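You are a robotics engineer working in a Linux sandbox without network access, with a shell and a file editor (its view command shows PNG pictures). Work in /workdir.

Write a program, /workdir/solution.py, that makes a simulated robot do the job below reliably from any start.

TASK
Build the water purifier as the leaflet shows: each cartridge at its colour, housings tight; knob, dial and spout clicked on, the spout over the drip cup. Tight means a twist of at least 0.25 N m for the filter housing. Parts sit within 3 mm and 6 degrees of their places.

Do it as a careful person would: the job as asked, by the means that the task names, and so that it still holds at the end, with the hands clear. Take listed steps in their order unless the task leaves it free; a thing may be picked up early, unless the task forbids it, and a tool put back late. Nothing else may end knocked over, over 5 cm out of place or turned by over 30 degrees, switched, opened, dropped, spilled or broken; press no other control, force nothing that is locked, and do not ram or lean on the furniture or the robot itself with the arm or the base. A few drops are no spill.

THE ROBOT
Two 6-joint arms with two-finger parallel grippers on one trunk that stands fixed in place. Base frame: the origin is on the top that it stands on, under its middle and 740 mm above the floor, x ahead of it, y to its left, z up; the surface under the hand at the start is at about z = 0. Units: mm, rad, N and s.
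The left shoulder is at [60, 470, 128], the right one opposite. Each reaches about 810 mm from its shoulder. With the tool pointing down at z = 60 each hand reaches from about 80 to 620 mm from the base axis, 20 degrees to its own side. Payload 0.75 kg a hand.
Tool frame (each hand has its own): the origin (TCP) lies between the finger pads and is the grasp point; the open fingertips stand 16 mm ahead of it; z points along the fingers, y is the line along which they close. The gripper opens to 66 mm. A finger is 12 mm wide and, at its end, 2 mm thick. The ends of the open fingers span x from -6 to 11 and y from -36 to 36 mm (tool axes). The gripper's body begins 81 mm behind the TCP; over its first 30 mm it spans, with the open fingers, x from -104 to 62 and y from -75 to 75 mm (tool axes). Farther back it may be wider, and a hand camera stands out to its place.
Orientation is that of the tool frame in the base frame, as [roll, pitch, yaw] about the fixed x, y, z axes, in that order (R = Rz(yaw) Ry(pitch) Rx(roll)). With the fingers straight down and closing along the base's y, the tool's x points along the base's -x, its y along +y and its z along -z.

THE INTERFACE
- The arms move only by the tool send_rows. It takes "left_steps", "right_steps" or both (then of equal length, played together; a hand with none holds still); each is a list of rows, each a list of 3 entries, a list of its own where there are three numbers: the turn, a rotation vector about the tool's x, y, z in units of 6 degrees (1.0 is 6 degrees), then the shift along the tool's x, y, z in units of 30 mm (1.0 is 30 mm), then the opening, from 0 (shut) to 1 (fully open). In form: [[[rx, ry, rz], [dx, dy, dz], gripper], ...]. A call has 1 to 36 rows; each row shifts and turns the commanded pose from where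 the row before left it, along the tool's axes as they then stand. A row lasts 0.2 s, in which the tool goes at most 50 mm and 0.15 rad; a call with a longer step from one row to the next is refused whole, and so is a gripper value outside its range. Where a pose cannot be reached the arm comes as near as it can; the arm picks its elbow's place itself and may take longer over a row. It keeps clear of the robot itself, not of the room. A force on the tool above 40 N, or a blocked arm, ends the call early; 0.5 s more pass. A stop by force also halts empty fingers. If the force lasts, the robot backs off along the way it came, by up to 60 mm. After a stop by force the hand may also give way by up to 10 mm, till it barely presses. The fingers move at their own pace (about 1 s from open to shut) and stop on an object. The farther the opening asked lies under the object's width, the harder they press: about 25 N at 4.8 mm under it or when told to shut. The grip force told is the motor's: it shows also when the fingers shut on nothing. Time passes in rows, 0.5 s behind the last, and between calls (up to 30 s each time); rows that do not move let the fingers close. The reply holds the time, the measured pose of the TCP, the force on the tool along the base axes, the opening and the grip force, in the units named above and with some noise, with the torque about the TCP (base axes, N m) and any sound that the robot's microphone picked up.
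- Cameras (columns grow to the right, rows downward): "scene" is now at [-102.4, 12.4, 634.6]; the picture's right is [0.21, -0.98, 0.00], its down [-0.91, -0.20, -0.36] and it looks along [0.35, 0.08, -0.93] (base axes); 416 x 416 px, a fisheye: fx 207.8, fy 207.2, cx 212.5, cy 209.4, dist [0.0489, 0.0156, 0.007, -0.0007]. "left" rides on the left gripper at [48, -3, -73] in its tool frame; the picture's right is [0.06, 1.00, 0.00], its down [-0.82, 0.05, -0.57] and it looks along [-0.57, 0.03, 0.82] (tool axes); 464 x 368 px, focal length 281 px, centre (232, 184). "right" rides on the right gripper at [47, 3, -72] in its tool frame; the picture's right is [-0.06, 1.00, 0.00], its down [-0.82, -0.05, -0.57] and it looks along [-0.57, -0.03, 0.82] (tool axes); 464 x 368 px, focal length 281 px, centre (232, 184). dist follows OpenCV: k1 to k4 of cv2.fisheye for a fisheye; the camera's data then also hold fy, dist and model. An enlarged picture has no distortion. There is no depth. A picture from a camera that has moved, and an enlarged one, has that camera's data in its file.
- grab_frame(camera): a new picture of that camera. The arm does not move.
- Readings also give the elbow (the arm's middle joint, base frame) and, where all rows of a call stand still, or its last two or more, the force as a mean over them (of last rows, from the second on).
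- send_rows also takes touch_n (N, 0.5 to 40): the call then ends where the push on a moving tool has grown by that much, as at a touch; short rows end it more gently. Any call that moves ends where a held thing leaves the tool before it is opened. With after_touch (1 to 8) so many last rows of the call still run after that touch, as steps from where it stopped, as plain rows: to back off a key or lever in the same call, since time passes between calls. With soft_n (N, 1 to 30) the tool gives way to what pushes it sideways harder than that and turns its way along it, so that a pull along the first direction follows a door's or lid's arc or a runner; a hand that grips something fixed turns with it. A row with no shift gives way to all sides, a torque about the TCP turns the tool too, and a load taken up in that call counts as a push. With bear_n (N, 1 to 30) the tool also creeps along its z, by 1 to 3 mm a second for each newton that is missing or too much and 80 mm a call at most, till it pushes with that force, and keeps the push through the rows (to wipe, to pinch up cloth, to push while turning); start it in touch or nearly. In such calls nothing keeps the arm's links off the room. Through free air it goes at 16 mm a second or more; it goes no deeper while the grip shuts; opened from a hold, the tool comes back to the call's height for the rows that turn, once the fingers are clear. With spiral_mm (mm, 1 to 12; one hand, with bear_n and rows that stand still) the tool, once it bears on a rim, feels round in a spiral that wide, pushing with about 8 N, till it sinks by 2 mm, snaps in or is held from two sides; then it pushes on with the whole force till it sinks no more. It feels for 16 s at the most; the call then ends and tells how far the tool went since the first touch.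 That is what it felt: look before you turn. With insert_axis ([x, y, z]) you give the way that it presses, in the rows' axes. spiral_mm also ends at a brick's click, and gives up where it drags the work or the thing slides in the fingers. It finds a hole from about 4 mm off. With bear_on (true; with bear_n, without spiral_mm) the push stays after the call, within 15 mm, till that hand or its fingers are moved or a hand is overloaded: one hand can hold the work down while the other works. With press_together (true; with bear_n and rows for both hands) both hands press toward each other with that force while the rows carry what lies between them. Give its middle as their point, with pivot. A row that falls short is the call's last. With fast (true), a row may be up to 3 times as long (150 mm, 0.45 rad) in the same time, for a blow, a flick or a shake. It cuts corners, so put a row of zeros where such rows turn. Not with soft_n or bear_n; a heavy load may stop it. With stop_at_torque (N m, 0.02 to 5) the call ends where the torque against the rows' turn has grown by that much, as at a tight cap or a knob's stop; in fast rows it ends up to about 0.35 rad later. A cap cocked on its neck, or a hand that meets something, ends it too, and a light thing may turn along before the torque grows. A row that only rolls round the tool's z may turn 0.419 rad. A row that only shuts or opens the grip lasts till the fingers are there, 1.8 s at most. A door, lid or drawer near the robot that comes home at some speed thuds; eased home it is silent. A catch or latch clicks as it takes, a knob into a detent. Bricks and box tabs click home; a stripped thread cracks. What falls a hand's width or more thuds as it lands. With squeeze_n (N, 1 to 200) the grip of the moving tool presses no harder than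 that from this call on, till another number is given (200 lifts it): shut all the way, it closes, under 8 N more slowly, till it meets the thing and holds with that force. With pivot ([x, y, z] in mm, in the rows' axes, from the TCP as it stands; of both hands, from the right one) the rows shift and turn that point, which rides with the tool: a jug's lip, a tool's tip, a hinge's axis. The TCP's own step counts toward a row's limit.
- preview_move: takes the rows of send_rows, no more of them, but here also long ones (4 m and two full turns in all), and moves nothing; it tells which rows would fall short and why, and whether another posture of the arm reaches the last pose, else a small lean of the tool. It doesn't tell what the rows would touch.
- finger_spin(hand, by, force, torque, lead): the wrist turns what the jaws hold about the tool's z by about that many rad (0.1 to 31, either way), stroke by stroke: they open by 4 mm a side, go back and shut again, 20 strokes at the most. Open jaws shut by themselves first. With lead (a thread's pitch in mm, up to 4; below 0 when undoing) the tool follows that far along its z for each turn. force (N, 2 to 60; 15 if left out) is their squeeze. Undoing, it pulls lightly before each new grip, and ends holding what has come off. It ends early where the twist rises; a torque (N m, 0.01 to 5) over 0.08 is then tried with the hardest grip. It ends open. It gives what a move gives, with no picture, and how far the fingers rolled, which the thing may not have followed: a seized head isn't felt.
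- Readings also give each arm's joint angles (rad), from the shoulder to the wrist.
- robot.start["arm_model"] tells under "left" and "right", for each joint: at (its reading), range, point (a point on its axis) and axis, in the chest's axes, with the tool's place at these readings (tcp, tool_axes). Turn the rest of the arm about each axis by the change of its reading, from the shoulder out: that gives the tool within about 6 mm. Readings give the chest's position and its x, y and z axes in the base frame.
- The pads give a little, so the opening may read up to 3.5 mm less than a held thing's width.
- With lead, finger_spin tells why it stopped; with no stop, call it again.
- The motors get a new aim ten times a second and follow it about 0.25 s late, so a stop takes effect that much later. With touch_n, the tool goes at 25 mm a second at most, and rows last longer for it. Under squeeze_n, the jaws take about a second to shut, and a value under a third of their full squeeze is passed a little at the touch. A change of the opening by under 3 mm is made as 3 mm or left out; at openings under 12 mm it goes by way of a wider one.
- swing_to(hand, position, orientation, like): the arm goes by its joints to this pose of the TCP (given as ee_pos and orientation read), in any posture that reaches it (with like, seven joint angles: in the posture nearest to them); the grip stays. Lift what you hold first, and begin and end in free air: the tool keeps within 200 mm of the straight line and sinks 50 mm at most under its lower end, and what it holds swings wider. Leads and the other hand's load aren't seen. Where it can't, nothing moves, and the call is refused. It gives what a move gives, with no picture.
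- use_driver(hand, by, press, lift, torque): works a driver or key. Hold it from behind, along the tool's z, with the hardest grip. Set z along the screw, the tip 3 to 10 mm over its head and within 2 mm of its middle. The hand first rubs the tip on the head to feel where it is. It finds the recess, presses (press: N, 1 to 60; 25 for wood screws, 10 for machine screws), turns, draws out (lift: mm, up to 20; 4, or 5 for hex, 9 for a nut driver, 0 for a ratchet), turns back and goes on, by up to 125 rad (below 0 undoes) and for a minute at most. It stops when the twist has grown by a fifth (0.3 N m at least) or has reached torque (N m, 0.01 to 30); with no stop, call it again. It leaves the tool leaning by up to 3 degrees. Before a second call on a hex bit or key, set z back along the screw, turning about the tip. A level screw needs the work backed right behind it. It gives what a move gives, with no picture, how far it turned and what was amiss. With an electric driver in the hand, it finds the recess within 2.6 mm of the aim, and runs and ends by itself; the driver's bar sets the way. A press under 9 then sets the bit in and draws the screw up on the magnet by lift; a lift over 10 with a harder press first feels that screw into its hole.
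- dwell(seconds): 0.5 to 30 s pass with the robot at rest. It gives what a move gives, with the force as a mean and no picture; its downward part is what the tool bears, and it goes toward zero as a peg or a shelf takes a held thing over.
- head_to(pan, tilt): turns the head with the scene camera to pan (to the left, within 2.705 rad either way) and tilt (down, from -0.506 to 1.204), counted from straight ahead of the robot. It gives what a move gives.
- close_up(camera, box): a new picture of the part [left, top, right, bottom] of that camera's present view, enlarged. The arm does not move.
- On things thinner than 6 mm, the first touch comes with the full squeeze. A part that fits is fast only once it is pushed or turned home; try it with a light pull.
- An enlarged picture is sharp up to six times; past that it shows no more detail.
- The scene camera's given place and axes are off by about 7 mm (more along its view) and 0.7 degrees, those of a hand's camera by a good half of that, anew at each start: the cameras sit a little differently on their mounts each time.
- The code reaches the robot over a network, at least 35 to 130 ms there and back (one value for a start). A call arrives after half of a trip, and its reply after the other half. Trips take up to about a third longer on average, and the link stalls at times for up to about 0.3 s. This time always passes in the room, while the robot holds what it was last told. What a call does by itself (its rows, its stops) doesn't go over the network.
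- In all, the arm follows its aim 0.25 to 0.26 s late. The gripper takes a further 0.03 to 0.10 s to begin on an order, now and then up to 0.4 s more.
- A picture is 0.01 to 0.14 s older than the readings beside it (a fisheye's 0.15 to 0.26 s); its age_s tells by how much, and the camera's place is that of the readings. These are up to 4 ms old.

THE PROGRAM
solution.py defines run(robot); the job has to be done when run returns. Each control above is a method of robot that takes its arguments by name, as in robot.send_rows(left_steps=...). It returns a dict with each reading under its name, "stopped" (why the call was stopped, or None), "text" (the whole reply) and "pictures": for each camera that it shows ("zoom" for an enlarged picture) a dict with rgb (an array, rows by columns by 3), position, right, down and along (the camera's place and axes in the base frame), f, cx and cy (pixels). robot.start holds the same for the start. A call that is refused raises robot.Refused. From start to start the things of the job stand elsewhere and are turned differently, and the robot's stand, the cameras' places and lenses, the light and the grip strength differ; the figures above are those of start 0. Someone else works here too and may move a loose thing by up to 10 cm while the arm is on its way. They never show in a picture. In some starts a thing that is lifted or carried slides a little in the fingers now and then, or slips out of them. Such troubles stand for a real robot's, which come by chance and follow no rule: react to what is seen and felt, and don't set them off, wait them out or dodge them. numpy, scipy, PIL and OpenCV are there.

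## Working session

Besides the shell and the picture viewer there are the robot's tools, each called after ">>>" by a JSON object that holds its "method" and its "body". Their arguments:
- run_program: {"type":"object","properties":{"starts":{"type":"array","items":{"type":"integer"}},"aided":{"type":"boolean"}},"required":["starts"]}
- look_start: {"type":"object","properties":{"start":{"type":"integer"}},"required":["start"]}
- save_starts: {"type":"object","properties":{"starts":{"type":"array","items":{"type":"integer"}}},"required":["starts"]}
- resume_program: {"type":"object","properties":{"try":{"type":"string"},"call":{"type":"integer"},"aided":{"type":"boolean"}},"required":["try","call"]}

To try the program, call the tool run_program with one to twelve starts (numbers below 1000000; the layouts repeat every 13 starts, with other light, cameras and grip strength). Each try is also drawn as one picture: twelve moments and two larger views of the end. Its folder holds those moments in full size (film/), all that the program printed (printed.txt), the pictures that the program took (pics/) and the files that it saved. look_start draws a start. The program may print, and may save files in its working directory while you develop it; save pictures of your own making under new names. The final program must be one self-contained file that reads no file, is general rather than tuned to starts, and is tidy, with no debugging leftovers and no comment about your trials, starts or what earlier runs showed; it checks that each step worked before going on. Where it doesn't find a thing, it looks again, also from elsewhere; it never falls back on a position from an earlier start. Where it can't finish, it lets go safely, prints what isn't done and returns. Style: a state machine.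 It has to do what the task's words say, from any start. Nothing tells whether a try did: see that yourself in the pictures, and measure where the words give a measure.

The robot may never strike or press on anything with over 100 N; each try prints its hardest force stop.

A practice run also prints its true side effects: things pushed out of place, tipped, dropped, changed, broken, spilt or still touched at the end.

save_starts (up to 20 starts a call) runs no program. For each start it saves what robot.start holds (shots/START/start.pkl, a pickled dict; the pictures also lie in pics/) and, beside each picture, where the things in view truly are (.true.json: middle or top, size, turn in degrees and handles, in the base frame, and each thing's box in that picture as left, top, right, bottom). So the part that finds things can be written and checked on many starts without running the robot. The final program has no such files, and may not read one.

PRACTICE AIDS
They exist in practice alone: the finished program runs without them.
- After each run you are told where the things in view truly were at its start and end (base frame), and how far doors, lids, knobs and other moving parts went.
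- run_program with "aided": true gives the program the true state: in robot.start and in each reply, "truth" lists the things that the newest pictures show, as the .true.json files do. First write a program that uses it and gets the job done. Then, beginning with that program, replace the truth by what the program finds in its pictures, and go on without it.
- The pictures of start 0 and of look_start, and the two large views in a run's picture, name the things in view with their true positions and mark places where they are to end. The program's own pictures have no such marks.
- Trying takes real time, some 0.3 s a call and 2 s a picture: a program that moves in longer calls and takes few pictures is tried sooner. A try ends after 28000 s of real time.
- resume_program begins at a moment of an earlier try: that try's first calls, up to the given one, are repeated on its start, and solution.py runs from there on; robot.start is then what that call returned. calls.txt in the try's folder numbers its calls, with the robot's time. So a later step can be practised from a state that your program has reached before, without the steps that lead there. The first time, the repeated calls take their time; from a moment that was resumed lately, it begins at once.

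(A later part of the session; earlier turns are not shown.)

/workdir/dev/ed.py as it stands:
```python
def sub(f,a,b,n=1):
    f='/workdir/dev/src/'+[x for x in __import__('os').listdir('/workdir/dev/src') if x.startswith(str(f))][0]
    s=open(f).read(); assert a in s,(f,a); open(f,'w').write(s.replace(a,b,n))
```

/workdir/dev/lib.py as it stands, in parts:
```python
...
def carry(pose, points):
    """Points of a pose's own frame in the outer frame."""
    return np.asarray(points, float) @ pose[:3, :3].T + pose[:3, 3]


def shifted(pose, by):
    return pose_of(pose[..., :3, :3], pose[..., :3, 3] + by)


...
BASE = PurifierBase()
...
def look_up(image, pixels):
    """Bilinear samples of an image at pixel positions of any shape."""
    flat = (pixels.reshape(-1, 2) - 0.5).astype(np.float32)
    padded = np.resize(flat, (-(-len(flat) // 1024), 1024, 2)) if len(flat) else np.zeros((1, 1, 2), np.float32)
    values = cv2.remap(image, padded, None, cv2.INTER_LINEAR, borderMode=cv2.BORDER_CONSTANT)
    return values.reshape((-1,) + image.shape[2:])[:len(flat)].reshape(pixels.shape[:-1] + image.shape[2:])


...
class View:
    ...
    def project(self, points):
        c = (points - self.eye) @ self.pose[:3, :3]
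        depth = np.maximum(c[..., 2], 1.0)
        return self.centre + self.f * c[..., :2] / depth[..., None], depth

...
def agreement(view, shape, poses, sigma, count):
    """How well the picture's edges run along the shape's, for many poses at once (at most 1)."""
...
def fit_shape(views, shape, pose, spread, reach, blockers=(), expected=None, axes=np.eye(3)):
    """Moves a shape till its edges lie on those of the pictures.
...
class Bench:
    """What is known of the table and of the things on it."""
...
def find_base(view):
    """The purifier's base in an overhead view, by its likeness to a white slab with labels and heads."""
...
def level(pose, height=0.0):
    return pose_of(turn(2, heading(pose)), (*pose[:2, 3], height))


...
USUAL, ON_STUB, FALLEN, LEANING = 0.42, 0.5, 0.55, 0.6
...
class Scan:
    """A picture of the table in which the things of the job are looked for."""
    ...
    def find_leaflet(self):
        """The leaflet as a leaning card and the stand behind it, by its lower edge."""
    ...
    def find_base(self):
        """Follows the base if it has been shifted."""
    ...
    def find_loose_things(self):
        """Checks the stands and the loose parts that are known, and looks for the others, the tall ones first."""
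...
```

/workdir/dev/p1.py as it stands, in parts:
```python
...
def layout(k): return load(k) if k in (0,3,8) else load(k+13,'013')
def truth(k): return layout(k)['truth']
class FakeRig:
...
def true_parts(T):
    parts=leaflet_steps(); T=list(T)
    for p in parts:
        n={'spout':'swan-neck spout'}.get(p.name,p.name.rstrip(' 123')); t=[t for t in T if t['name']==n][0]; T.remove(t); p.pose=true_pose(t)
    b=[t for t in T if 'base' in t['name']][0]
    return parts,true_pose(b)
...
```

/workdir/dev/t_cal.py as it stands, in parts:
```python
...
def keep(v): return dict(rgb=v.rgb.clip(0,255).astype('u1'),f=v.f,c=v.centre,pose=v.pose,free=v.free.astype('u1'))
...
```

```bash
cd /workdir/dev; cat src/55_bench.py
```

```text
# ------------------------------------------------------------------- bench

SPIN_STEP = 7.5 * DEG  # between the tool's poses along a screwing stroke
PITCH = 4.0
LOOSE = 62.0  # the opening at which the fingers go back round a housing
DETOUR = 0.4  # the merit that a stop on the way costs


def alike(shape, pose):
    """The poses that look the same and do as well as this one."""
    if shape in (RING, CARTRIDGE):
        return [pose, pose @ flipped(shape)][:1 if pose[2, 2] > 0.9 else 2]
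    return [pose]


def turned(poses, step):
    """The poses turned round the origin in steps of so many degrees."""
    return (pose_of(turn(2, np.arange(0, 360, step) * DEG))[:, None] @ poses).reshape(-1, 4, 4)


def lying(shape):
    """The ways in which a shape lies on its side on a level top, with its middle over the origin."""
    if shape is SPOUT:
        axes, height = np.array([swing(unit(np.array([-0.05, side, -0.065])), UP) for side in (-1, 1)]), 7.5
    else:
        axes, height = turn(1, np.pi / 2)[None], shape.radius - 0.5
    return pose_of(axes, UP * height - axes @ shape.centre)


def straightened(pose):
    """The pose of a spout that has been set upright on its peg; leaning as it rests, it would wedge."""
    return pose_of(swing(pose[:3, 2], UP) @ pose[:3, :3], pose[:3, 3] + UP)


@dataclass
class Move:
    """One carrying of a part: the hand, the tool's poses at both ends, and where the part goes."""
    arm: Arm
    take: np.ndarray
    put: np.ndarray
    merit: float
    goal: np.ndarray = None
    final: bool = False
    tamps: int = 0


@dataclass
class Stroke:
    """The tool's poses round a housing, the angle along them at which the hand comes and goes, and from where."""
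    tools: np.ndarray
    door: float
    outside: np.ndarray


class Bench:
    """What is known of the table and of the things on it."""

    def __init__(self, arms, base):
        self.arms, self.base = arms, base
        self.parts = leaflet_steps()
        self.stands = {}  # the poses of the rings' board and of the spout's block
        self.fixtures = [box((-150, -50, 0), (25, 50, 700)), cylinder(62, 0, 20)]
        self.fixtures += [cylinder(118, 0, 20, arm.told_shoulder[:2]) for arm in arms]
        self.fixtures += [cylinder(70, 0, 160, arm.told_shoulder[:2]) for arm in arms]

    def solids(self, *without):
        solids = [solid.placed(pose) for shape, pose in [(BASE, self.base), *self.stands.items()]
                  for solid in shape.solids]
        return solids + self.fixtures + [solid for part in self.parts
                                         if part.pose is not None and part not in without for solid in part.solids]

    def floor(self, spots, margin=0.0):
        """The height of the top on which a thing would lie at each of the spots."""
        heights = np.zeros(len(spots))
        for shape, pose, height in ((RING_BOARD, self.stands.get(RING_BOARD), RIBS), (BASE, self.base, DECK)):
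            if pose is not None:
                heights[(np.abs((spots - pose[:2, 3]) @ pose[:2, :2]) - margin < shape.half).all(1)] = height
        return heights

    def move_base(self, base):
        for part in self.parts:
            if part.home:
                part.pose = base @ inverse(self.base) @ part.pose
        self.base = base

    def entry(self, part, pose):
        """How far a part at this pose has to rise to come off what it sits on."""
        foot = pose[:3, 3] + UP * min(pose[2, 2], 0) * part.kind.shape.height
        seats = [(self.base @ other.seat)[:3, 3] - foot for other in self.parts if other.kind is part.kind]
        heights = [seat[2] + part.kind.entry for seat in seats if np.linalg.norm(seat[:2]) < 12]
        if part.kind is SWAN_NECK and pose[2, 2] > 0.9:
            heights.append(PEG_TOP - pose[2, 3])
        return max(heights + [0.0])

    def supply(self, part):
        """The loose parts whose places are known and that would do for this one; those on the base go first."""
        loose = [other for other in self.twins(part) if other.pose is not None]
        return [other for other in loose if self.floor(other.pose[None, :2, 3], 25) == DECK] or loose

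    def twins(self, part):
        """The parts like this one that are not on their seats."""
        return [other for other in self.parts if other.is_like(part) and not other.home]

    def quality(self, arm, part, pose, tools, letting_go=False):
        """How well a hand at each of the tool poses can take a part from a pose, or leave it there."""
        kind, entry = part.kind, self.entry(part, pose)
        rise = max(entry + HOVER, LIFT)
        quality = stance_quality(arm, tools, rise, spread_for(kind, letting_go), self.solids(part),
                                 None if letting_go else kind.width)
        if kind is SWAN_NECK and entry and not letting_go:
            tools = straightened(pose) @ inverse(pose) @ tools
            quality[arm.solve(np.array([tools, shifted(tools, rise * UP)]))[1].min(0) < 0] = -np.inf
        return quality

    def stances(self, arm, part, pose, grasps, letting_go):
        """For each grasp of a part at a pose: the best tool pose and its quality."""
        entry, spins = self.entry(part, pose), np.eye(4)[None]
        if part.kind.shape.round:
            spins = pose_of(turn(2, np.arctan2(pose[2, 1], pose[2, 0]) + np.arange(0, 360, 6) * DEG))
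        ways = [grasps]
        if part.kind.wall and entry and letting_go:
            ways += [hooked(grasps, HOOK_TILTS[1]), shifted(hooked(grasps, HOOK_TILTS[0]), 14 * UP)]
        tools = pose @ spins @ np.array(ways)[:, :, None]
        quality = self.quality(arm, part, pose, tools.reshape(-1, 4, 4), letting_go).reshape(tools.shape[:3]).min(0)
        for tried in () if letting_go else part.tried:
            quality -= 0.6 * (np.linalg.norm((tools[0] - tried)[..., :3, :] * (30, 30, 30, 1), axis=(-2, -1)) < 20)
        return tools[0, np.arange(len(grasps)), quality.argmax(1)], quality.max(1)

    def options(self, part, pose, grasps, letting_go=False):
        return [self.stances(arm, part, pose, grasps, letting_go) for arm in self.arms]

    def best_move(self, takes, puts, costs):
        moves = []
        for arm, (take, a), (put, b) in zip(self.arms, takes, puts):
            merit = np.minimum(a, b) + 0.2 * np.maximum(a, b) - costs
            i = merit.argmax()
            moves.append(Move(arm, take[i], put[i], merit[i]))
        return max(moves, key=lambda move: move.merit)

    def free_spots(self, part, radius, count):
        """Places on the table with room for so wide a thing."""
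        spots = grid(np.arange(190, 520, 20.0), np.arange(-460, 461, 20.0), [0])
        room = clearance(spots[:, None] + np.outer((5, 60), UP), self.solids(part), 110) - radius
        chosen = []
        for i in np.argsort(np.abs(spots[:, 1]) / 8 - room):
            if room[i] > 22 and all(np.linalg.norm(spots[i] - other) > 75 for other in chosen):
                chosen.append(spots[i])
        return chosen[:count]

    def stops(self, part, awkward):
        """Where a part can wait for a change of hand or of grasp; on its side, too, if things are awkward.
        The spout cannot stand, but it can swivel loosely on its stub."""
        shape = part.kind.shape
        if shape is SPOUT:
            stops = [self.base @ part.seat @ pose_of(turn(2, angle * DEG), 3 * UP) for angle in range(-45, 226, 15)]
        else:
            stops = [pose_of(place=spot) for spot in self.free_spots(part, shape.radius, 14)]
        if awkward and shape is not RING:
            stops += [shifted(way, spot) for spot in self.free_spots(part, shape.size / 2, 8 if shape.round else 5)
                      for way in turned(lying(shape), 45 if shape.round else 60)]
        return stops

    def best_way(self, part, awkward):
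        """The first move of the best way to a part's seat: the way's merit, the move, and which twin it takes
        from what pose. A part goes straight there if a hand can do that well."""
        kind, seat = part.kind, self.base @ part.seat
        grasps, costs, push_costs = grasps_of(kind, awkward)
        sources = [(other, pose, self.options(other, pose, grasps))
                   for other in self.supply(part) for pose in alike(kind.shape, other.pose)]
        puts = [[(tools, quality - push_costs)
                 for tools, quality in self.options(part, shifted(seat, UP * kind.drop), grasps, True)]]
        goals, onward = [seat], np.array([np.inf])
        if max(self.best_move(takes, puts[0], costs).merit for _, _, takes in sources) < 0.8:
            goals += self.stops(part, awkward)
            puts += [self.options(part, stop, grasps) for stop in goals[1:]]
            merits = np.array([[self.best_move(a, b, costs).merit for b in puts] for a in puts[1:]])
            onward = np.r_[np.inf, np.full(len(merits), -np.inf)]
            for _ in range(3 * bool(len(merits))):
                onward[1:] = (np.minimum(merits, onward) - DETOUR * (np.arange(len(goals)) > 0)).max(1)
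        ways = []
        for (other, pose, takes), (i, there) in product(sources, enumerate(puts)):
            move = self.best_move(takes, there, costs)
            move.goal, move.final = goals[i], i == 0
            merit = min(move.merit, onward[i]) - DETOUR * (i > 0)
            ways.append((merit + 0.01 * move.merit + 0.01 * min(onward[i], 3), move, other, pose))
        return max(ways, key=lambda way: way[0])

    def plan(self, part):
        """The next carrying of a part, or None if there is no way."""
        way = self.best_way(part, False)
        if way[0] < -1:
            way = max(way, self.best_way(part, True), key=lambda way: way[0])
        merit, move, other, pose = way
        if merit == -np.inf:
            return None
        part.swap(other)
        part.pose = pose
        return move

    def adapt(self, move, part, grip):
        """Fits the end of a move to how the part sits in the fingers. Returns whether that can be done."""
        pose = shifted(move.goal, UP * part.kind.drop * move.final)
        (put,), (move.merit,) = self.stances(move.arm, part, pose, inverse(grip)[None], letting_go=True)
        if move.merit > -np.inf:
            move.put = put
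        return move.merit > -CRAMPED / 2 or angle_between(move.put[:3, :3] @ grip[:3, 2], pose[:3, 2]) < 5 * DEG

    def plan_rest(self, part, arm, grip):
        """A way to set down a part that a hand holds, upright if it can."""
        moves = [Move(arm, arm.pose, arm.pose, 0.0, stop) for stop in self.stops(part, True)]
        moves = [move for move in moves if self.adapt(move, part, grip) and move.merit > -np.inf]
        if not moves:
            raise Trouble(f"there is no place to set the {part.name} down")
        return max(moves, key=lambda move: move.merit + 2.5 * move.goal[2, 2]
                   - np.linalg.norm(move.put[:3, 3] - arm.pose[:3, 3]) / 500)

    def plan_stroke(self, part):
        """The hand and the stroke that turn a housing farthest, as upright as they can."""
        seat = self.base @ part.seat
        solids = self.solids(part)
        top = seat[:3, 3] + UP * (BOWL.drop + HOUSING.height)
        bearings = -np.arange(0, 4 * np.pi, SPIN_STEP)
        points = hand_points(LOOSE)
        ways = []
        for lean, depth in grid(np.array([0, 4, -4, 8, -8, 13, -13, 20, -20]) * DEG, (14, 26, 38, 50, 60)):
            tools = pose_of(tool_axes(bearings, lean), top - depth * UP)
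            for arm in self.arms:
                q, room = arm.solve(tools)
                able = (room > 0) & (np.abs(q[:, 5] - arm.offsets[5]) < 2.9)
                if not able.any():
                    continue
                able &= arm_clearance(arm, arm.solve(shifted(tools, -BOWL.drop * UP))[0], points, solids) > 5
                able &= clearance(spread_over(tools, points[FINGER_POINTS:]),
                                  [cylinder(27, 0, top[2], top[:2])]) > 7
                joined = able[:-1] & able[1:] & (np.abs(np.diff(q, axis=0)).max(1) < 0.4)
                for first in np.flatnonzero(able[:len(tools) // 2]):
                    count = np.argmin(np.r_[joined[first:first + 36], False])
                    merit = np.log(count + 0.01) - 5 * abs(lean) - depth / 80 + min(room[first], 0.2)
                    ways.append((merit, arm, tools[first:first + count + 1]))
        for _, arm, tools in sorted(ways, key=lambda way: -way[0]):
            stroke = len(tools) >= 5 and plan_door(arm, tools, top, solids)
            if stroke:
                return arm, stroke
        raise Trouble(f"no hand can turn the {part.name}")


def plan_door(arm, tools, top, solids):
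    """A stroke with the best straight way between one of its poses and the air over the housing, or None."""
    sideways = np.cross(unit((top - arm.shoulder) * (1, 1, 0)), UP)
    leans, index = grid(np.arange(0, 33, 8) * DEG, np.arange(len(tools))).T
    inside = tools[index.astype(int)]
    axes = rotation(leans[:, None] * sideways) @ inside[:, :3, :3]
    outside = pose_of(axes, top + 14 * UP - axes @ PINCH)
    ways = np.array([nudged(a, np.linspace(0, 1, 7)[:, None] * step_between(a, b)) for a, b in zip(inside, outside)])
    q, room = arm.solve(ways)
    points = hand_points(FULL_OPENING)
    gap = np.minimum(clearance(spread_over(ways, points), [cylinder(26, 0, top[2] - 1, top[:2])]),
                     arm_clearance(arm, q, points, solids)).min(1)
    able = (room.min(1) > 0) & (gap > 4.5) & (np.ptp(q, axis=1).max(1) < 1.0)
    best = np.argmax(np.where(able, np.minimum(room[:, -1], 0.25) * 8 + gap / 2 - leans - index / 100, -np.inf))
    return Stroke(tools, index[best] * SPIN_STEP, outside[best]) if able[best] else None
```

```bash
cd /workdir/dev; /usr/bin/time -v python3 d1.py 9 2>&1 | egrep 'base|Maximum res|Elapsed'; tail -12 ../runs/051_start6005/log.txt | cut -c1-170; ls -la --time-style=full-iso ../runs/051_start6005/log.txt ../runs/051_start6010/log.txt ../runs/051_start500[123]/log.txt
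```

```text
   search membrane cartridge 0.55 0.61 [ 364.28 -436.6    19.29] [-0.73  0.68  0.  ] 0.61 1.00
   search membrane cartridge 0.55 0.32 [ 353.72 -436.95   19.28] [-0.73  0.68  0.  ] 0.32 1.00
   search membrane cartridge 0.55 0.34 [ 371.69 -427.98   19.43] [-0.81  0.58 -0.  ] 0.34 1.00
   search spout 0.42 0.56 [ 356.37 -282.93   12.32] [-0.06  0.    1.  ] 0.69 0.96
   search spout 0.42 0.39 [ 358.64 -284.77   12.38] [-0.06  0.    1.  ] 0.54 0.97
   search spout 0.42 0.55 [ 356.45 -282.99   12.25] [-0.06  0.    1.  ] 0.69 0.96
   search spout 0.42 0.39 [ 355.82 -283.17   12.26] [-0.06  0.02  1.  ] 0.58 0.98
   search spout 0.42 0.30 [ 357.   -284.58   12.34] [-0.06  0.02  1.  ] 0.47 0.96
   search spout 0.42 0.31 [ 362.49 -279.41   12.23] [-0.06  0.    1.  ] 0.47 0.96
   search spout 0.42 0.55 [ 356.46 -283.     12.32] [-0.06  0.    1.  ] 0.69 0.97
   search spout 0.42 0.39 [ 355.91 -283.24   12.18] [-0.06  0.03  1.  ] 0.58 0.96
   search spout 0.42 0.31 [ 357.86 -283.79   12.27] [-0.06 -0.01  1.  ] 0.51 0.97
-rw-r--r-- 1 agent agent 5951 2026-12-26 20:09:32.070245365 +0000 ../runs/051_start5001/log.txt
-rw-r--r-- 1 agent agent 6494 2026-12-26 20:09:52.578246346 +0000 ../runs/051_start5002/log.txt
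-rw-r--r-- 1 agent agent 5515 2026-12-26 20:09:34.838245498 +0000 ../runs/051_start5003/log.txt
-rw-r--r-- 1 agent agent 6276 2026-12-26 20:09:30.066245270 +0000 ../runs/051_start6005/log.txt
-rw-r--r-- 1 agent agent 5255 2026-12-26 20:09:59.766246690 +0000 ../runs/051_start6010/log.txt
```

```bash
cd /workdir/dev; cat > m1.py <<'E'
from p1 import *
import lib, resource, tracemalloc
lib.say=lambda *a:0
rig=FakeRig(st)
plain=lib.Scan.search
def search(self,shape,mask,ways,others,places,free=False):
    tracemalloc.reset_peak(); t=time.time(); r=plain(self,shape,mask,ways,others,places,free)
    p=tracemalloc.get_traced_memory()[1]/1e6
    if p>120 or time.time()-t>2: print(type(shape).__name__,round(shape.size),len(ways),'peak MB',round(p),'t %.1f'%(time.time()-t),'mask %.3f'%mask.mean())
    return r
lib.Scan.search=search
tracemalloc.start()
for k in [int(a) for a in sys.argv[1:]]:
    v=layout(k)['scene']; tp,B=true_parts(truth(k)); t0=time.time()
    fb=fit_shape([v],BASE,B,[.002,.002,.03,6,6,.5],8); bench=Bench(rig.arms,level(fb.pose)); sc=Scan(v,bench)
    bench.fixtures+=sc.find_leaflet(); sc.find_base(); sc.find_loose_things()
    print(k,time.time()-t0,resource.getrusage(resource.RUSAGE_SELF).ru_maxrss/1e3)
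E
python3 m1.py 9 12; sed -n '/^def best_poses/,/^def seek/p' src/30_vision.py
```

```text
def best_poses(view, shape, poses, sigma, wanted, apart):
    """The few poses out of many that agree best with the picture, each unlike the better ones."""
    if len(poses) > 3000:
        rough = agreement(view, shape, poses, sigma, 20)
        poses = poses[np.argsort(-rough)[:max(3000, len(poses) // 25)]]
    if not len(poses):
        return []
    poses = poses[np.argsort(-agreement(view, shape, poses, sigma, 100))]
    marks = poses[:, :3, 3:] + poses[:, :3, :3] @ np.diag([0.0 if shape.round else 60.0, 0.0, 60.0])
    chosen, left = [], np.ones(len(poses), bool)
    while left.any() and len(chosen) < wanted:
        i = np.argmax(left)
        chosen.append(pose_of(Rotation.from_matrix(poses[i, :3, :3]).as_matrix(), poses[i, :3, 3]))
        left &= np.linalg.norm(marks - marks[i], axis=1).max(1) > apart
    return chosen


@dataclass
class Fit:
    """A shape's pose, the shares of its visible edges and of its outline that were found there,
    the share of its edges that is visible, and the information matrix of a step from that pose."""
    pose: np.ndarray
    found: float = 0.0
    outline: float = 0.0
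    visible: float = 0.0
    information: np.ndarray = field(default_factory=lambda: np.zeros((6, 6)))


def edge_candidates(view, edges, pixels, normal, reach):
    """For each edge point: the offsets (px) along its normal of the best few edges, and their strengths."""
    energy, bright, grain = view.fine_slopes()
    step = 0.5 if reach < 8 else 1.0
    offsets = span(reach + 1, step)
    line = pixels[:, None] + offsets[:, None] * normal[:, None]
    found, shade = look_up(energy, line), look_up(bright, line)
    aligned = (found[..., 1:] * doubled(normal)[:, None]).sum(-1)
    height = np.sqrt(np.maximum(found[..., 0] + aligned, 0) / 2)
    strength = np.maximum(aligned, 0) / (found[..., 0] + grain)
    rising = (shade[..., :2] * normal[:, None]).sum(-1) > 0
    strength[(edges[:, 10:] == DARK_INSIDE) & ~rising] = 0
    thin = edges[:, 10] == DARK_LINE
    height[thin] = -shade[thin, :, 2]
    k = int(2 / step)
    dip = np.roll(shade[thin, :, 2], k, 1) + np.roll(shade[thin, :, 2], -k, 1) - 2 * shade[thin, :, 2]
    strength[thin] = np.maximum(dip, 0) ** 2 / (dip ** 2 + 16 * grain)
    before, here, after = height[:, :-2], height[:, 1:-1], height[:, 2:]
    places = offsets[1:-1] + step * 0.5 * (after - before) / np.maximum(2 * here - before - after, 1e-6)
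    strength = (strength[:, 1:-1] * ((here > before) & (here >= after))) ** 2
    contrast = np.where(thin[:, None], 1.0, here) * (strength > 0)
    strength *= (contrast / np.maximum(contrast.max(1, keepdims=True), 1e-6)) ** 0.3
    best = np.argsort(-strength, 1)[:, :5]
    strength = np.take_along_axis(strength, best, 1)
    return np.take_along_axis(places, best, 1) * (strength > 0), strength


def fit_shape(views, shape, pose, spread, reach, blockers=(), expected=None, axes=np.eye(3)):
    """Moves a shape till its edges lie on those of the pictures.

    spread: how far it may turn (three angles) and shift (three lengths) from the expected pose,
    about and along the given axes. reach: how far off its edges may be at first, in mm."""
    expected = pose if expected is None else expected
    both = np.kron(np.eye(2), axes)
    prior = both @ np.diag(1 / np.square(spread)) @ both.T
    result = Fit(pose)
    for reach in [reach * 0.55 ** i for i in range(int(np.log(max(reach, 0.6) / 0.6) / 0.6) + 1)] + [0.0]:
        measured, total = [], 0.0
        for view in views:
            edges = shape.edges(carry(inverse(pose), view.eye))
            total += edges[:, 9].sum()
            edges = edges[view.shows(carry(pose, edges[:, :3]))]
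            for solid in blockers:
                edges = edges[~solid.hides(carry(pose, edges[:, :3]), view.eye, 1.5)]
            if len(edges) < 6:
                continue
            pixels, depth, normal = in_picture(view, pose, edges)
            scale = view.f / np.median(depth)
            width = np.clip(reach * scale / 2, max(0.8, 0.15 * scale), 25)
            places, strength = edge_candidates(view, edges, pixels, normal, 2.5 * width)
            measured.append((view, edges, pixels, normal, places, strength, width, np.hypot(1.0, 0.2 * scale)))
        if not measured:
            return Fit(pose)
        for _ in range(4):
            information, pull, found, visible = np.zeros((6, 6)), np.zeros(6), np.zeros(2), np.full(2, 1e-9)
            for view, edges, pixels, normal, places, strength, width, noise in measured:
                points = carry(pose, edges[:, :3])
                now, depth = view.project(points)
                misses = places - ((now - pixels) * normal).sum(1, keepdims=True)
                belief = strength * np.exp(-0.5 * (misses / width) ** 2)
                sure = belief.sum(1) / (belief.sum(1) + 0.15)
                miss = (belief * misses).sum(1) / (belief.sum(1) + 1e-9)
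                lean = -((now - view.centre) * normal).sum(1, keepdims=True)
                slope = np.hstack([normal * view.f, lean]) / depth[:, None] @ view.pose[:3, :3].T
                jacobian = np.hstack([np.cross(points - pose[:3, 3], slope), slope])
                weighted = jacobian.T * (edges[:, 9] * sure / max(noise, width / 2) ** 2)
                information += weighted @ jacobian
                pull += weighted @ miss
                weights = np.array([edges[:, 9], edges[:, 9] == 1])
                found += weights @ np.minimum(belief.max(1) / 0.5, 1)
                visible += weights.sum(1)
            pose = nudged(pose, np.linalg.solve(information + prior, pull + prior @ step_between(pose, expected)))
        result = Fit(pose, *(found / visible), visible[0] / total, information)
    return result


def seek_shape(views, shape, poses, spread, blockers=(), axes=np.eye(3), likely=()):Traceback (most recent call last):
  File "/workdir/dev/m1.py", line 16, in <module>
    bench.fixtures+=sc.find_leaflet(); sc.find_base(); sc.find_loose_things()
                                                       ~~~~~~~~~~~~~~~~~~~~^^
  File "/workdir/dev/lib.py", line 1943, in find_loose_things
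    self.find_stand(shape)
    ~~~~~~~~~~~~~~~^^^^^^^
  File "/workdir/dev/lib.py", line 1886, in find_stand
    matches = self.search(shape, wood, turned(np.eye(4), 4)[:45], others, places)
  File "/workdir/dev/m1.py", line 9, in search
    if p>120 or time.time()-t>2: print(type(shape).__name__,round(shape.size),len(ways),'peak MB',round(p),'t %.1f'%(time.time()-t),'mask %.3f'%mask.mean())
                                                                  ^^^^^^^^^^
AttributeError: 'Slab' object has no attribute 'size'
```

```bash
cd /workdir/dev; sed -i "s/round(shape.size)/round(getattr(shape,'size',0))/" m1.py; python3 m1.py 9 12 2>&1 | tail -30; sed -n '/^def agreement/,/^def best_poses/p' src/30_vision.py; cat p1.py | head -30; cat build.py
```

```text
Lathe 103 24 peak MB 128 t 0.8 mask 0.006
SwanNeck 154 120 peak MB 1072 t 20.6 mask 0.235
ClearLathe 125 48 peak MB 195 t 1.9 mask 0.025
ClearLathe 125 1 peak MB 126 t 1.0 mask 0.025
ClearLathe 125 1 peak MB 126 t 1.0 mask 0.025
ClearLathe 125 48 peak MB 180 t 1.7 mask 0.025
ClearLathe 125 1 peak MB 126 t 1.0 mask 0.025
ClearLathe 125 1 peak MB 126 t 1.0 mask 0.025
ClearLathe 125 48 peak MB 173 t 1.6 mask 0.025
ClearLathe 125 1 peak MB 126 t 0.9 mask 0.025
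ClearLathe 125 1 peak MB 126 t 0.9 mask 0.025
Lathe 59 1 peak MB 126 t 0.8 mask 0.100
Lathe 59 1 peak MB 126 t 0.7 mask 0.100
Lathe 59 1 peak MB 126 t 0.6 mask 0.100
Lathe 58 1 peak MB 129 t 1.0 mask 0.116
Lathe 58 1 peak MB 129 t 0.9 mask 0.116
Lathe 58 48 peak MB 410 t 4.6 mask 0.116
Lathe 48 1 peak MB 127 t 0.7 mask 0.126
Lathe 48 1 peak MB 127 t 0.8 mask 0.126
Lathe 48 48 peak MB 385 t 3.7 mask 0.126
Lathe 42 1 peak MB 126 t 0.9 mask 0.001
Lathe 42 1 peak MB 126 t 0.8 mask 0.001
Lathe 42 48 peak MB 126 t 0.9 mask 0.001
Lathe 37 1 peak MB 129 t 0.7 mask 0.235
Lathe 37 1 peak MB 128 t 0.8 mask 0.235
Lathe 37 48 peak MB 460 t 4.2 mask 0.235
Lathe 35 1 peak MB 126 t 0.5 mask 0.006
Lathe 35 1 peak MB 126 t 0.4 mask 0.006
Lathe 35 48 peak MB 136 t 1.0 mask 0.006
12 64.10864424705505 1253.104
def agreement(view, shape, poses, sigma, count):
    """How well the picture's edges run along the shape's, for many poses at once (at most 1)."""
    poses = poses.copy()
    eyes = np.einsum("nji,nj->ni", poses[:, :3, :3], view.eye - poses[:, :3, 3])
    if shape.round:
        poses[:, :3, :3] = poses[:, :3, :3] @ turn(2, np.arctan2(eyes[:, 1], eyes[:, 0]))
        eyes = np.stack([np.hypot(eyes[:, 0], eyes[:, 1]), 0 * eyes[:, 0], eyes[:, 2]], 1)
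    keys = np.round(unit(eyes) * 5).astype(int) @ (1, 16, 256)
    scores = np.zeros(len(poses))
    for key in np.unique(keys):
        members = np.flatnonzero(keys == key)
        edges = shape.edges(eyes[members].mean(0))
        edges = edges[edges[:, 10] != DARK_LINE]
        shares = np.cumsum(edges[:, 9]) / edges[:, 9].sum()
        edges = edges[np.searchsorted(shares, (np.arange(count) + 0.5) / count)]
        for some in np.array_split(members, 1 + len(members) * count // 50000):
            pixels, _, normal = in_picture(view, poses[some], edges)
            found = look_up(view.directions(sigma), pixels)
            score = (found[..., :2] * doubled(normal)).sum(-1)
            wrong_way = (edges[:, 10] == DARK_INSIDE) & ((found[..., 2:] * normal).sum(-1) < 0)
            scores[some] = np.where(wrong_way, 0, np.maximum(score, -0.2)).mean(1)
    return scores


def best_poses(view, shape, poses, sigma, wanted, apart):
from v1 import *
st=pickle.load(open('/workdir/shots/0/start.pkl','rb'))
def layout(k): return load(k) if k in (0,3,8) else load(k+13,'013')
def truth(k): return layout(k)['truth']
class FakeRig:
    def __init__(s,start): s.reading=start; s.arms=[Arm(s,'left'),Arm(s,'right')]
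def true_pose(t):
    c=np.array(t['centre'],float); yaw=t['yaw']*DEG
    if 'spout' in t['name'] and 'swan' in t['name']:
        R=turn(2,yaw-np.pi/2)@turn(1,t['tilt']*DEG); return pose_of(R,c-R@[31,0,62.5])
    if t['tilt']>45:
        R=turn(2,yaw)@turn(1,t['tilt']*DEG); return pose_of(R,c-R[:,2]*t['size'][2]/2)
    return pose_of(turn(2,yaw),[*c[:2],t['foot_top_z'][0]])
def true_parts(T):
    parts=leaflet_steps(); T=list(T)
    for p in parts:
        n={'spout':'swan-neck spout'}.get(p.name,p.name.rstrip(' 123')); t=[t for t in T if t['name']==n][0]; T.remove(t); p.pose=true_pose(t)
    b=[t for t in T if 'base' in t['name']][0]
    return parts,true_pose(b)
if __name__=='__main__':
  rig=FakeRig(st)
  for k in map(int,sys.argv[1:]):
    parts,B=true_parts(truth(k)); out=[]; t0=time.time()
    for p in parts:
        solids=[s.placed(B) for s in BASE.solids]+[s for o in parts if o is not p for s in o.solids]
        G,lean=grasps_of(p.kind); best=(-9,); info=''
        for a in rig.arms:
            A=stances(a,p.kind,p.pose,G,45 if p.kind is SWAN_NECK else 25,solids)[1]; C=stances(a,p.kind,B@p.seat,G,p.kind.entry+10,solids)[1]
            q=np.minimum(A,C)+.2*np.maximum(A,C)-.6*lean; i=q.argmax(); info+=a.side[0]+'%d/%d'%((A>-9).sum(),(C>-9).sum())
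            if q[i]>best[0]: best=(q[i],a.side[0],lean[i]/DEG,min(A[i],C[i]))
import glob,sys,re
src=''.join(open(f).read() for f in sorted(glob.glob('/workdir/dev/src/*.py')))
open('/workdir/dev/lib.py','w').write(src+'\ndef say(*a): print(*a)\ndef show(*a): pass\ndef note(*a): pass\ndef versus(*a): pass\ndef show_bench(*a): pass\n')
if sys.argv[1:]==['final']:
    src=''.join(l for l in src.splitlines(True) if not l.rstrip().endswith('#dev'))
    open('/workdir/solution.py','w').write(src.rstrip()+'\n')
elif len(sys.argv)>1:
    open('/workdir/solution.py','w').write(src.rstrip()+'\n'+''.join('\n\n'+open(f).read() for f in sys.argv[1:]))
```

```bash
cd /workdir/dev; cat > e.py <<'E'
from ed import sub
sub(30,'''def best_poses(view, shape, poses, sigma, wanted, apart):
    """The few poses out of many that agree best with the picture, each unlike the better ones."""
    if len(poses) > 3000:
        rough = agreement(view, shape, poses, sigma, 20)
        poses = poses[np.argsort(-rough)[:max(3000, len(poses) // 25)]]
''','''def promising(view, shape, poses, sigma):
    """The poses that a rough look at the picture does not rule out."""
    if len(poses) <= 3000:
        return poses
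    return poses[np.argsort(-agreement(view, shape, poses, sigma, 20))[:max(3000, len(poses) // 25)]]


def best_poses(view, shape, poses, sigma, wanted, apart):
    """The few poses out of many that agree best with the picture, each unlike the better ones."""
    poses = promising(view, shape, poses, sigma)
''')
sub(65,'''        poses = []
        for way, some in product(ways, np.array_split(places[keep], keep.sum() // 5000 + 1)):
            pixels = self.view.project(some[:, None] + carry(way, shape.samples[::2]))[0]
            poses.append(shifted(way, some[look_up(mask, pixels).mean(1) > 0.4 + 0.15 * free]).astype(np.float32))
        guesses = best_poses(self.view, shape, np.concatenate(poses), 1.5 if len(ways) == 1 else 2.0, 12 + 12 * free, 6)
''','''        sifted, poses, sigma = [], [], 1.5 if len(ways) == 1 else 2.0
        for way, some in product(ways, np.array_split(places[keep], keep.sum() // 5000 + 1)):
            pixels = self.view.project(some[:, None] + carry(way, shape.samples[::2]))[0]
            poses.append(shifted(way, some[look_up(mask, pixels).mean(1) > 0.4 + 0.15 * free]).astype(np.float32))
            if sum(map(len, poses)) > 150000:
                sifted, poses = [*sifted, promising(self.view, shape, np.concatenate(poses), sigma)], []
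        if sifted and poses:
            poses = [promising(self.view, shape, np.concatenate(poses), sigma)]
        guesses = best_poses(self.view, shape, np.concatenate(sifted + poses), sigma, 12 + 12 * free, 6)
''')
sub(65,'''        if part.losses or part.pose is None:
            yield from ((FALLEN, ways, self.places if shape.round else self.places * (1, 1, 0)) for ways in fallen)
''','''        yield from ((FALLEN, ways, self.places if shape.round else self.places * (1, 1, 0)) for ways in fallen)
''')
sub(65,'''            moved = part.losses and self.changed is not None
''','''            if matches and needed > USUAL and not part.losses:
                break
            moved = part.losses and self.changed is not None
''')
E
python3 e.py; python3 build.py; python3 m1.py 9 12 2>&1 | tail -30; cd ..; for k in 6000 6002 6007; do echo == $k; grep -v 'search\|^left\|^right\|^head\|seek\|^screw\|^twist\|bearing' runs/051_start$k/log.txt | grep -n 'PRETEND drip cup 1' | head -1; done;  grep -v 'search\|^left\|^right\|^head\|seek\|^screw\|^twist\|bearing' runs/051_start6000/log.txt | sed -n '/PRETEND drip cup 1/,$p' | cut -c1-170 | head -70
```

```text
ClearLathe 125 48 peak MB 170 t 1.7 mask 0.025
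ClearLathe 125 1 peak MB 126 t 1.0 mask 0.025
Lathe 59 1 peak MB 126 t 0.9 mask 0.097
Lathe 59 1 peak MB 126 t 0.8 mask 0.097
Lathe 59 1 peak MB 126 t 0.8 mask 0.097
Lathe 58 1 peak MB 128 t 1.1 mask 0.109
Lathe 48 1 peak MB 127 t 0.8 mask 0.134
Lathe 42 1 peak MB 126 t 0.9 mask 0.001
Lathe 37 1 peak MB 128 t 0.8 mask 0.256
Lathe 35 1 peak MB 126 t 0.6 mask 0.007
9 20.567698001861572 322.624
Slab 0 45 peak MB 172 t 0.8 mask 0.023
Lathe 103 1 peak MB 191 t 0.8 mask 0.092
Lathe 103 1 peak MB 127 t 0.7 mask 0.100
Lathe 103 1 peak MB 126 t 0.7 mask 0.006
ClearLathe 125 48 peak MB 183 t 2.0 mask 0.025
ClearLathe 125 1 peak MB 126 t 1.0 mask 0.025
ClearLathe 125 48 peak MB 180 t 1.8 mask 0.025
ClearLathe 125 1 peak MB 126 t 1.0 mask 0.025
ClearLathe 125 48 peak MB 173 t 1.7 mask 0.025
ClearLathe 125 1 peak MB 126 t 1.0 mask 0.025
Lathe 59 1 peak MB 126 t 0.9 mask 0.100
Lathe 59 1 peak MB 126 t 0.8 mask 0.100
Lathe 59 1 peak MB 126 t 0.7 mask 0.100
Lathe 58 1 peak MB 129 t 1.1 mask 0.116
Lathe 48 1 peak MB 127 t 0.8 mask 0.126
Lathe 42 1 peak MB 126 t 0.9 mask 0.001
Lathe 37 1 peak MB 129 t 0.8 mask 0.235
Lathe 35 1 peak MB 126 t 0.6 mask 0.006
12 20.47920513153076 350.712
== 6000
248:PRETEND drip cup 1
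== 6002
369:PRETEND drip cup 1
== 6007
261:PRETEND drip cup 1
PRETEND drip cup 1
PLAN drip cup right merit 1.31 (array([210., 200.]), np.float64(0.0)) leans 31 31 from [ 199.2  -195.66   -0.04] truth [-0.5  0.2 -0.   0.   0. ]
-- 464 approach 765 real 641
-- 466 locate 775 real 646
sight drip cup found 0.67/0.66 vis 1.00 [-0.09 -0.31  0.02  0.13 -1.71 -2.31] truth [-0.4 -1.5 -2.3  0.3  0. ]
-- 468 grasp 775 real 647
grasp err 0.8 opening 53.0 force 32.9 shift [-0.58  0.    0.41]
-- 471 lift 782 real 652
grip 0.74/0.73 vis 0.78 [-0.26  1.14  0.2   1.23  0.5  -0.2 ] opening 53.0 truth [ 0.3 -1.6 -1.8  1.2  0. ] before [-0.  -0.3 -1.4  0.6  0. ]
-- 474 bring 784 real 655
-- 475 align 788 real 658
grip 0.76/0.76 vis 0.78 [ 0.14 -0.94 -0.12 -0.72 -0.45  0.46] opening 53.0 truth [-0.3 -1.  -2.2  0.9  1. ] before [ 0.1 -1.9 -2.2  0.2  1. ]
-- 477 set_down 788 real 660
down to -2 [ 0.07 -0.34 -2.24] [-1.1, -1.5, -1.3]
-- 479 release 793 real 664
-- 481 inspect 796 real 667
sight drip cup found 0.65/0.64 vis 1.00 [-0.11 -0.56  0.01  0.75 -0.66 -2.49] truth [-0.  -0.8 -2.5  0.6  0. ]
TRUTH drip cup  base [266.0, 8.0, 28.0] -170.0
-- 483 survey 796 real 668
-- 492 plan 803 real 678
sight drip cup found 0.78/0.78 vis 1.00 [ 0.34  0.41 -0.01 -1.61  0.7   0.8 ] truth [-1.6 -0.2 -1.7  0.3  0. ]
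PRETEND drip cup 3
PLAN drip cup right merit 0.90 (array([ 197.78, -207.78]), np.float64(135.0)) leans 37 53 from [ 190.53 -200.61   19.5 ] truth [ -0.   -0.8  -2.5 179.4   0. ]
-- 495 approach 809 real 698
-- 497 locate 829 real 708
sight drip cup found 0.72/0.72 vis 1.00 [  1.69   1.58   0.04  -4.04   2.62 -11.4 ] truth [ -4.4   2.2 -13.9 178.1   0. ]
-- 499 plan 829 real 709
PLAN drip cup right merit -4.43 (array([ 197.78, -207.78]), np.float64(135.0)) leans 39 53 from [ 186.5  -197.99    8.11] truth [ -4.4   2.2 -13.9 178.1   0. ]
-- 499 approach 829 real 722
-- 501 locate 846 real 729
sight drip cup found 0.74/0.74 vis 1.00 [ 2.09 -0.25  0.01  0.6   0.41 -0.26] truth [ -3.7   3.  -14.1 176.3   0. ]
-- 503 grasp 846 real 730
   ! 506 stopped in row 9 (right hand): the force on the tool changed by as much as was asked; the commanded pose now lies on the row's line, as far along as the tool got
TROUBLE grasp the right arm was stopped: stopped in row 9 (right hand): the force on the tool changed by as much as was asked; the commanded pose now lies on the row's li
-- 507 retreat 852 real 734
-- 510 choose 857 real 737
-- 510 survey 857 real 737
-- 519 plan 861 real 751
PLAN drip cup right merit 0.97 (array([ 197.78, -207.78]), np.float64(135.0)) leans 43 47 from [ 190.04 -199.01   21.97] truth [ -0.6   0.8  -0.  180.    0. ]
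-- 519 approach 861 real 765
-- 521 locate 887 real 776
sight drip cup found 0.53/0.53 vis 1.00 [ 0.17  0.53  0.01  0.59 -1.23 -5.79] truth [ -0.1  -0.4  -5.8 179.4   0. ]
sight drip cup found 0.70/0.70 vis 1.00 [-1.05 -0.53  0.68  1.08 -1.54 -0.95] truth [  0.5  -0.9  -1.  178.8   0. ]
fallen: level 0.53 leaning 0.70 [ -0.1  -0.4  -5.8 179.4   0. ] [  0.5  -0.9  -1.  178.8   0. ]
-- 523 grasp 887 real 777
grasp err 1.0 opening 53.0 force 32.7 shift [0.45 1.35 0.32]
-- 526 lift 894 real 782
grip 1.00/1.00 vis 0.78 [-0.34  0.99 -0.32 -0.47  0.12  0.13] opening 53.0 truth [  0.6  -1.8  -1.4 179.7   0. ] before [  0.3  -1.8  -0.9 178.9   0. ]
-- 529 bring 896 real 785
-- 530 align 904 real 792
grip 0.86/0.86 vis 0.78 [-0.36 -0.64 -0.33  2.5   0.08 -0.06] opening 53.0 truth [ 1.4 -2.3 -1.8 89.5 90. ] before [ 0.2 -1.  -0.  90.2 90. ]
-- 532 set_down 904 real 793
down to -2 [-0.5   0.18 -1.12] [-2.0, -1.3, 0.6]
-- 534 release 909 real 797
-- 536 inspect 913 real 799
sight drip cup found 0.74/0.74 vis 1.00 [ 0.34  0.27 -0.45 -2.22 -2.26 -1.38] truth [ 1.2 -2.3 -1.8 89.6 90. ]
TRUTH drip cup  base [266.0, 8.0, 28.0] -170.0
-- 538 survey 913 real 800
BENCH off [('drip cup', array([ 20.7, 284.3,  -0.5,  90.1,  90. ]))]
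-- 547 plan 919 real 815
PLAN drip cup left merit 0.98 (array([490., 391.]), np.float64(-90.00000000000001)) leans 25 25 from [205.44  95.29  26.52] truth [ 20.7 284.3  -0.5  90.1  90. ]
-- 547 approach 919 real 829
-- 549 locate 946 real 839
sight drip cup found 0.14/0.14 vis 0.75 [  0.44   0.11   6.81   9.68 -14.95   5.38] truth [ 31.7 269.7   4.8  90.5  90. ]
TROUBLE locate the drip cup is not where it was
-- 551 retreat 946 real 840
-- 554 choose 951 real 843
-- 554 survey 951 real 843
BENCH off [('drip cup', array([  4.5, 280.9,  25.6,  92.1,  90. ]))]
-- 563 visit 956 real 855
```

```bash
cd /workdir; grep -v '^left\|^right\|^head\|seek\|^screw\|^twist\|bearing' runs/051_start6000/log.txt | sed -n '/-- 538 survey/,$p' | cut -c1-150 | head -60; ls runs/051_start6000/v05[3-6]*; for k in 6002 6007; do  grep -v 'search\|^left\|^right\|^head\|seek\|^screw\|^twist\|bearing' runs/051_start$k/log.txt | sed -n '/PRETEND drip cup 3/,$p' | grep 'PLAN\|TROUBLE\|BENCH\|sight' | cut -c1-150 | head -14; done
```

```text
-- 538 survey 913 real 800
   search drip cup 0.55 0.30 [474.35 162.28  21.96] [ 0. -0. -1.] 0.40 1.00
   search drip cup 0.55 0.61 [205.44  95.29  26.52] [ 0.18 -0.98 -0.  ] 0.64 0.62
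   search drip cup 0.55 0.59 [289.88 110.53  26.47] [ 0.18 -0.98 -0.  ] 0.62 0.63
   search drip cup 0.55 0.59 [276.38 108.1   26.46] [ 0.18 -0.98 -0.  ] 0.62 0.63
   search drip cup 0.55 0.32 [ 345.85 -417.12   26.48] [-0.74 -0.67 -0.  ] 0.39 0.48
   search drip cup 0.55 0.47 [152.91  83.55  26.46] [ 0.27 -0.96 -0.  ] 0.47 0.71
   search drip cup 0.55 0.59 [302.66 112.84  26.47] [ 0.18 -0.98 -0.  ] 0.62 0.63
   search drip cup 0.55 0.33 [ 343.5  -418.96   26.53] [-0.81 -0.58  0.  ] 0.42 0.44
   search drip cup 0.55 0.59 [198.78  94.04  26.5 ] [ 0.18 -0.98 -0.  ] 0.62 0.63
   search drip cup 0.55 0.55 [ 337.67 -100.02   26.46] [-0.32 -0.95 -0.01] 0.55 0.83
BENCH off [('drip cup', array([ 20.7, 284.3,  -0.5,  90.1,  90. ]))]
-- 547 plan 919 real 815
PLAN drip cup left merit 0.98 (array([490., 391.]), np.float64(-90.00000000000001)) leans 25 25 from [205.44  95.29  26.52] truth [ 20.7 284.3  -0.5  
-- 547 approach 919 real 829
-- 549 locate 946 real 839
sight drip cup found 0.14/0.14 vis 0.75 [  0.44   0.11   6.81   9.68 -14.95   5.38] truth [ 31.7 269.7   4.8  90.5  90. ]
TROUBLE locate the drip cup is not where it was
-- 551 retreat 946 real 840
-- 554 choose 951 real 843
-- 554 survey 951 real 843
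   search drip cup 0.55 0.60 [203.67  94.95  26.48] [ 0.18 -0.98 -0.  ] 0.64 0.62
   search drip cup 0.55 0.60 [203.34  94.86  26.52] [ 0.18 -0.98 -0.  ] 0.64 0.62
   search drip cup 0.55 0.58 [225.05  98.86  26.54] [ 0.18 -0.98 -0.  ] 0.61 0.63
   search drip cup 0.55 0.46 [181.19  90.76  26.46] [ 0.18 -0.98 -0.  ] 0.59 0.63
   search drip cup 0.55 0.60 [203.74  94.96  26.48] [ 0.18 -0.98 -0.  ] 0.64 0.62
   search drip cup 0.55 0.51 [232.   100.13  26.51] [ 0.18 -0.98 -0.  ] 0.63 0.63
   search drip cup 0.55 0.41 [241.41 101.82  26.49] [ 0.18 -0.98 -0.  ] 0.62 0.63
   search drip cup 0.55 0.44 [192.96  91.47  26.46] [ 0.1 -1.   0. ] 0.48 0.59
   search drip cup 0.55 0.41 [240.89 101.72  26.49] [ 0.18 -0.98 -0.  ] 0.62 0.63
   search drip cup 0.55 0.58 [214.49  96.83  26.46] [ 0.18 -0.98 -0.  ] 0.62 0.62
   search drip cup 0.6 0.73 [189.17  91.89  53.04] [ 0.18 -0.98 -0.04] 0.73 0.95
   search drip cup 0.6 0.70 [180.97  90.44  51.93] [ 0.18 -0.98 -0.04] 0.70 0.92
   search drip cup 0.6 0.73 [195.14  93.01  52.79] [ 0.18 -0.98 -0.04] 0.73 0.95
   search drip cup 0.6 0.56 [214.62  96.57  52.38] [ 0.18 -0.98 -0.04] 0.59 0.99
   search drip cup 0.6 0.71 [208.29  95.42  52.66] [ 0.18 -0.98 -0.04] 0.71 0.95
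   search drip cup 0.6 0.41 [228.37  99.05  52.15] [ 0.18 -0.98 -0.04] 0.59 0.98
   search drip cup 0.6 0.58 [191.78  90.52  50.15] [ 0.15 -0.99  0.05] 0.58 0.92
   search drip cup 0.6 0.60 [197.91  92.23  49.16] [ 0.13 -0.99  0.01] 0.60 0.87
   search drip cup 0.6 0.57 [192.74  90.72  49.91] [ 0.15 -0.99  0.05] 0.57 0.91
   search drip cup 0.6 0.40 [207.36  91.32  49.  ] [ 0.38 -0.92  0.12] 0.40 0.95
   search drip cup 0.6 0.53 [208.9   93.53  49.78] [ 0.15 -0.99  0.05] 0.53 0.91
   search drip cup 0.6 0.36 [195.06  69.06  51.83] [-0.26  0.96  0.04] 0.36 1.00
   search drip cup 0.6 0.40 [227.4   96.95  49.48] [ 0.14 -0.99  0.04] 0.56 0.91
   search drip cup 0.6 0.37 [191.82  68.31  52.07] [-0.27  0.96  0.03] 0.37 1.00
   search drip cup 0.6 0.58 [218.72  97.42  49.58] [ 0.18 -0.98 -0.04] 0.70 0.87
   search drip cup 0.6 0.39 [202.93  69.    51.48] [-0.18  0.98  0.05] 0.39 1.00
   search drip cup 0.6 0.59 [187.55  90.26  49.45] [ 0.12 -0.99  0.01] 0.59 0.88
   search drip cup 0.6 0.44 [185.67  90.    53.99] [ 0.14 -0.99 -0.1 ] 0.44 1.00
   search drip cup 0.6 0.40 [185.7   65.15  52.28] [-0.19  0.98  0.04] 0.40 0.93
   search drip cup 0.6 0.51 [193.76  90.35  49.09] [ 0.24 -0.97  0.04] 0.51 0.89
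   search drip cup 0.6 0.55 [174.85  87.56  54.13] [ 0.1  -0.99 -0.03] 0.61 0.96
   search drip cup 0.6 0.36 [212.54  72.42  51.31] [-0.24  0.97  0.  ] 0.36 0.91
BENCH off [('drip cup', array([  4.5, 280.9,  25.6,  92.1,  90. ]))]
-- 563 visit 956 real 855
-- 564 review 964 real 858
sight drip cup found 0.15/0.15 vis 1.00 [  0.82   0.18   8.18 -12.26  -3.65   3.77] truth [ -6.2 277.6   3.1  90.8  90. ]
sight drip cup found 0.15/0.15 vis 0.97 [-2.55 -0.44  5.96 -8.    3.65 -6.91] truth [ 16.7 288.3  -6.9  87.4  90. ]
sight drip cup found 0.17/0.17 vis 1.00 [ 1.43  0.2   1.12 -5.83  0.1   7.29] truth [ -9.3 279.6   6.5  91.4  90. ]
sight drip cup found 0.20/0.20 vis 0.73 [-2.36 -0.37  3.03  8.58  6.83 -5.89] truth [ 49.5 294.8  -5.9  87.6  90. ]
runs/051_start6000/v0532_grip.jpg
runs/051_start6000/v0538_sight.jpg
runs/051_start6000/v0547_bench.jpg
runs/051_start6000/v0551_sight.jpg
runs/051_start6000/v0563_bench.jpg
runs/051_start6000/v0566_sight.jpg
PLAN drip cup right merit 0.22 (array([ 477.78, -187.78]), np.float64(135.0)) leans 43 47 from [ 190.04 -300.46   20.93] truth [ -0.3   1.8  -1.1 178.
sight drip cup found 0.77/0.77 vis 1.00 [-0.33 -0.87  0.06 -2.02  0.13  0.53] truth [ -2.1   1.9  -0.5 178.1   0. ]
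sight drip cup found 0.71/0.71 vis 1.00 [ 1.39  1.4   0.46  2.18 -0.15 -1.87] truth [-1.2 -0.5 -2.  88.  90. ]
BENCH off [('drip cup', None)]
BENCH off [('drip cup', None)]
BENCH off [('drip cup', None)]
BENCH off [('drip cup', None)]
BENCH off [('drip cup', None)]
BENCH off [('drip cup', None)]
BENCH off [('drip cup', None)]
BENCH off [('drip cup', None)]
BENCH off [('drip cup', None)]
BENCH off [('drip cup', None)]
BENCH off [('drip cup', None)]
```

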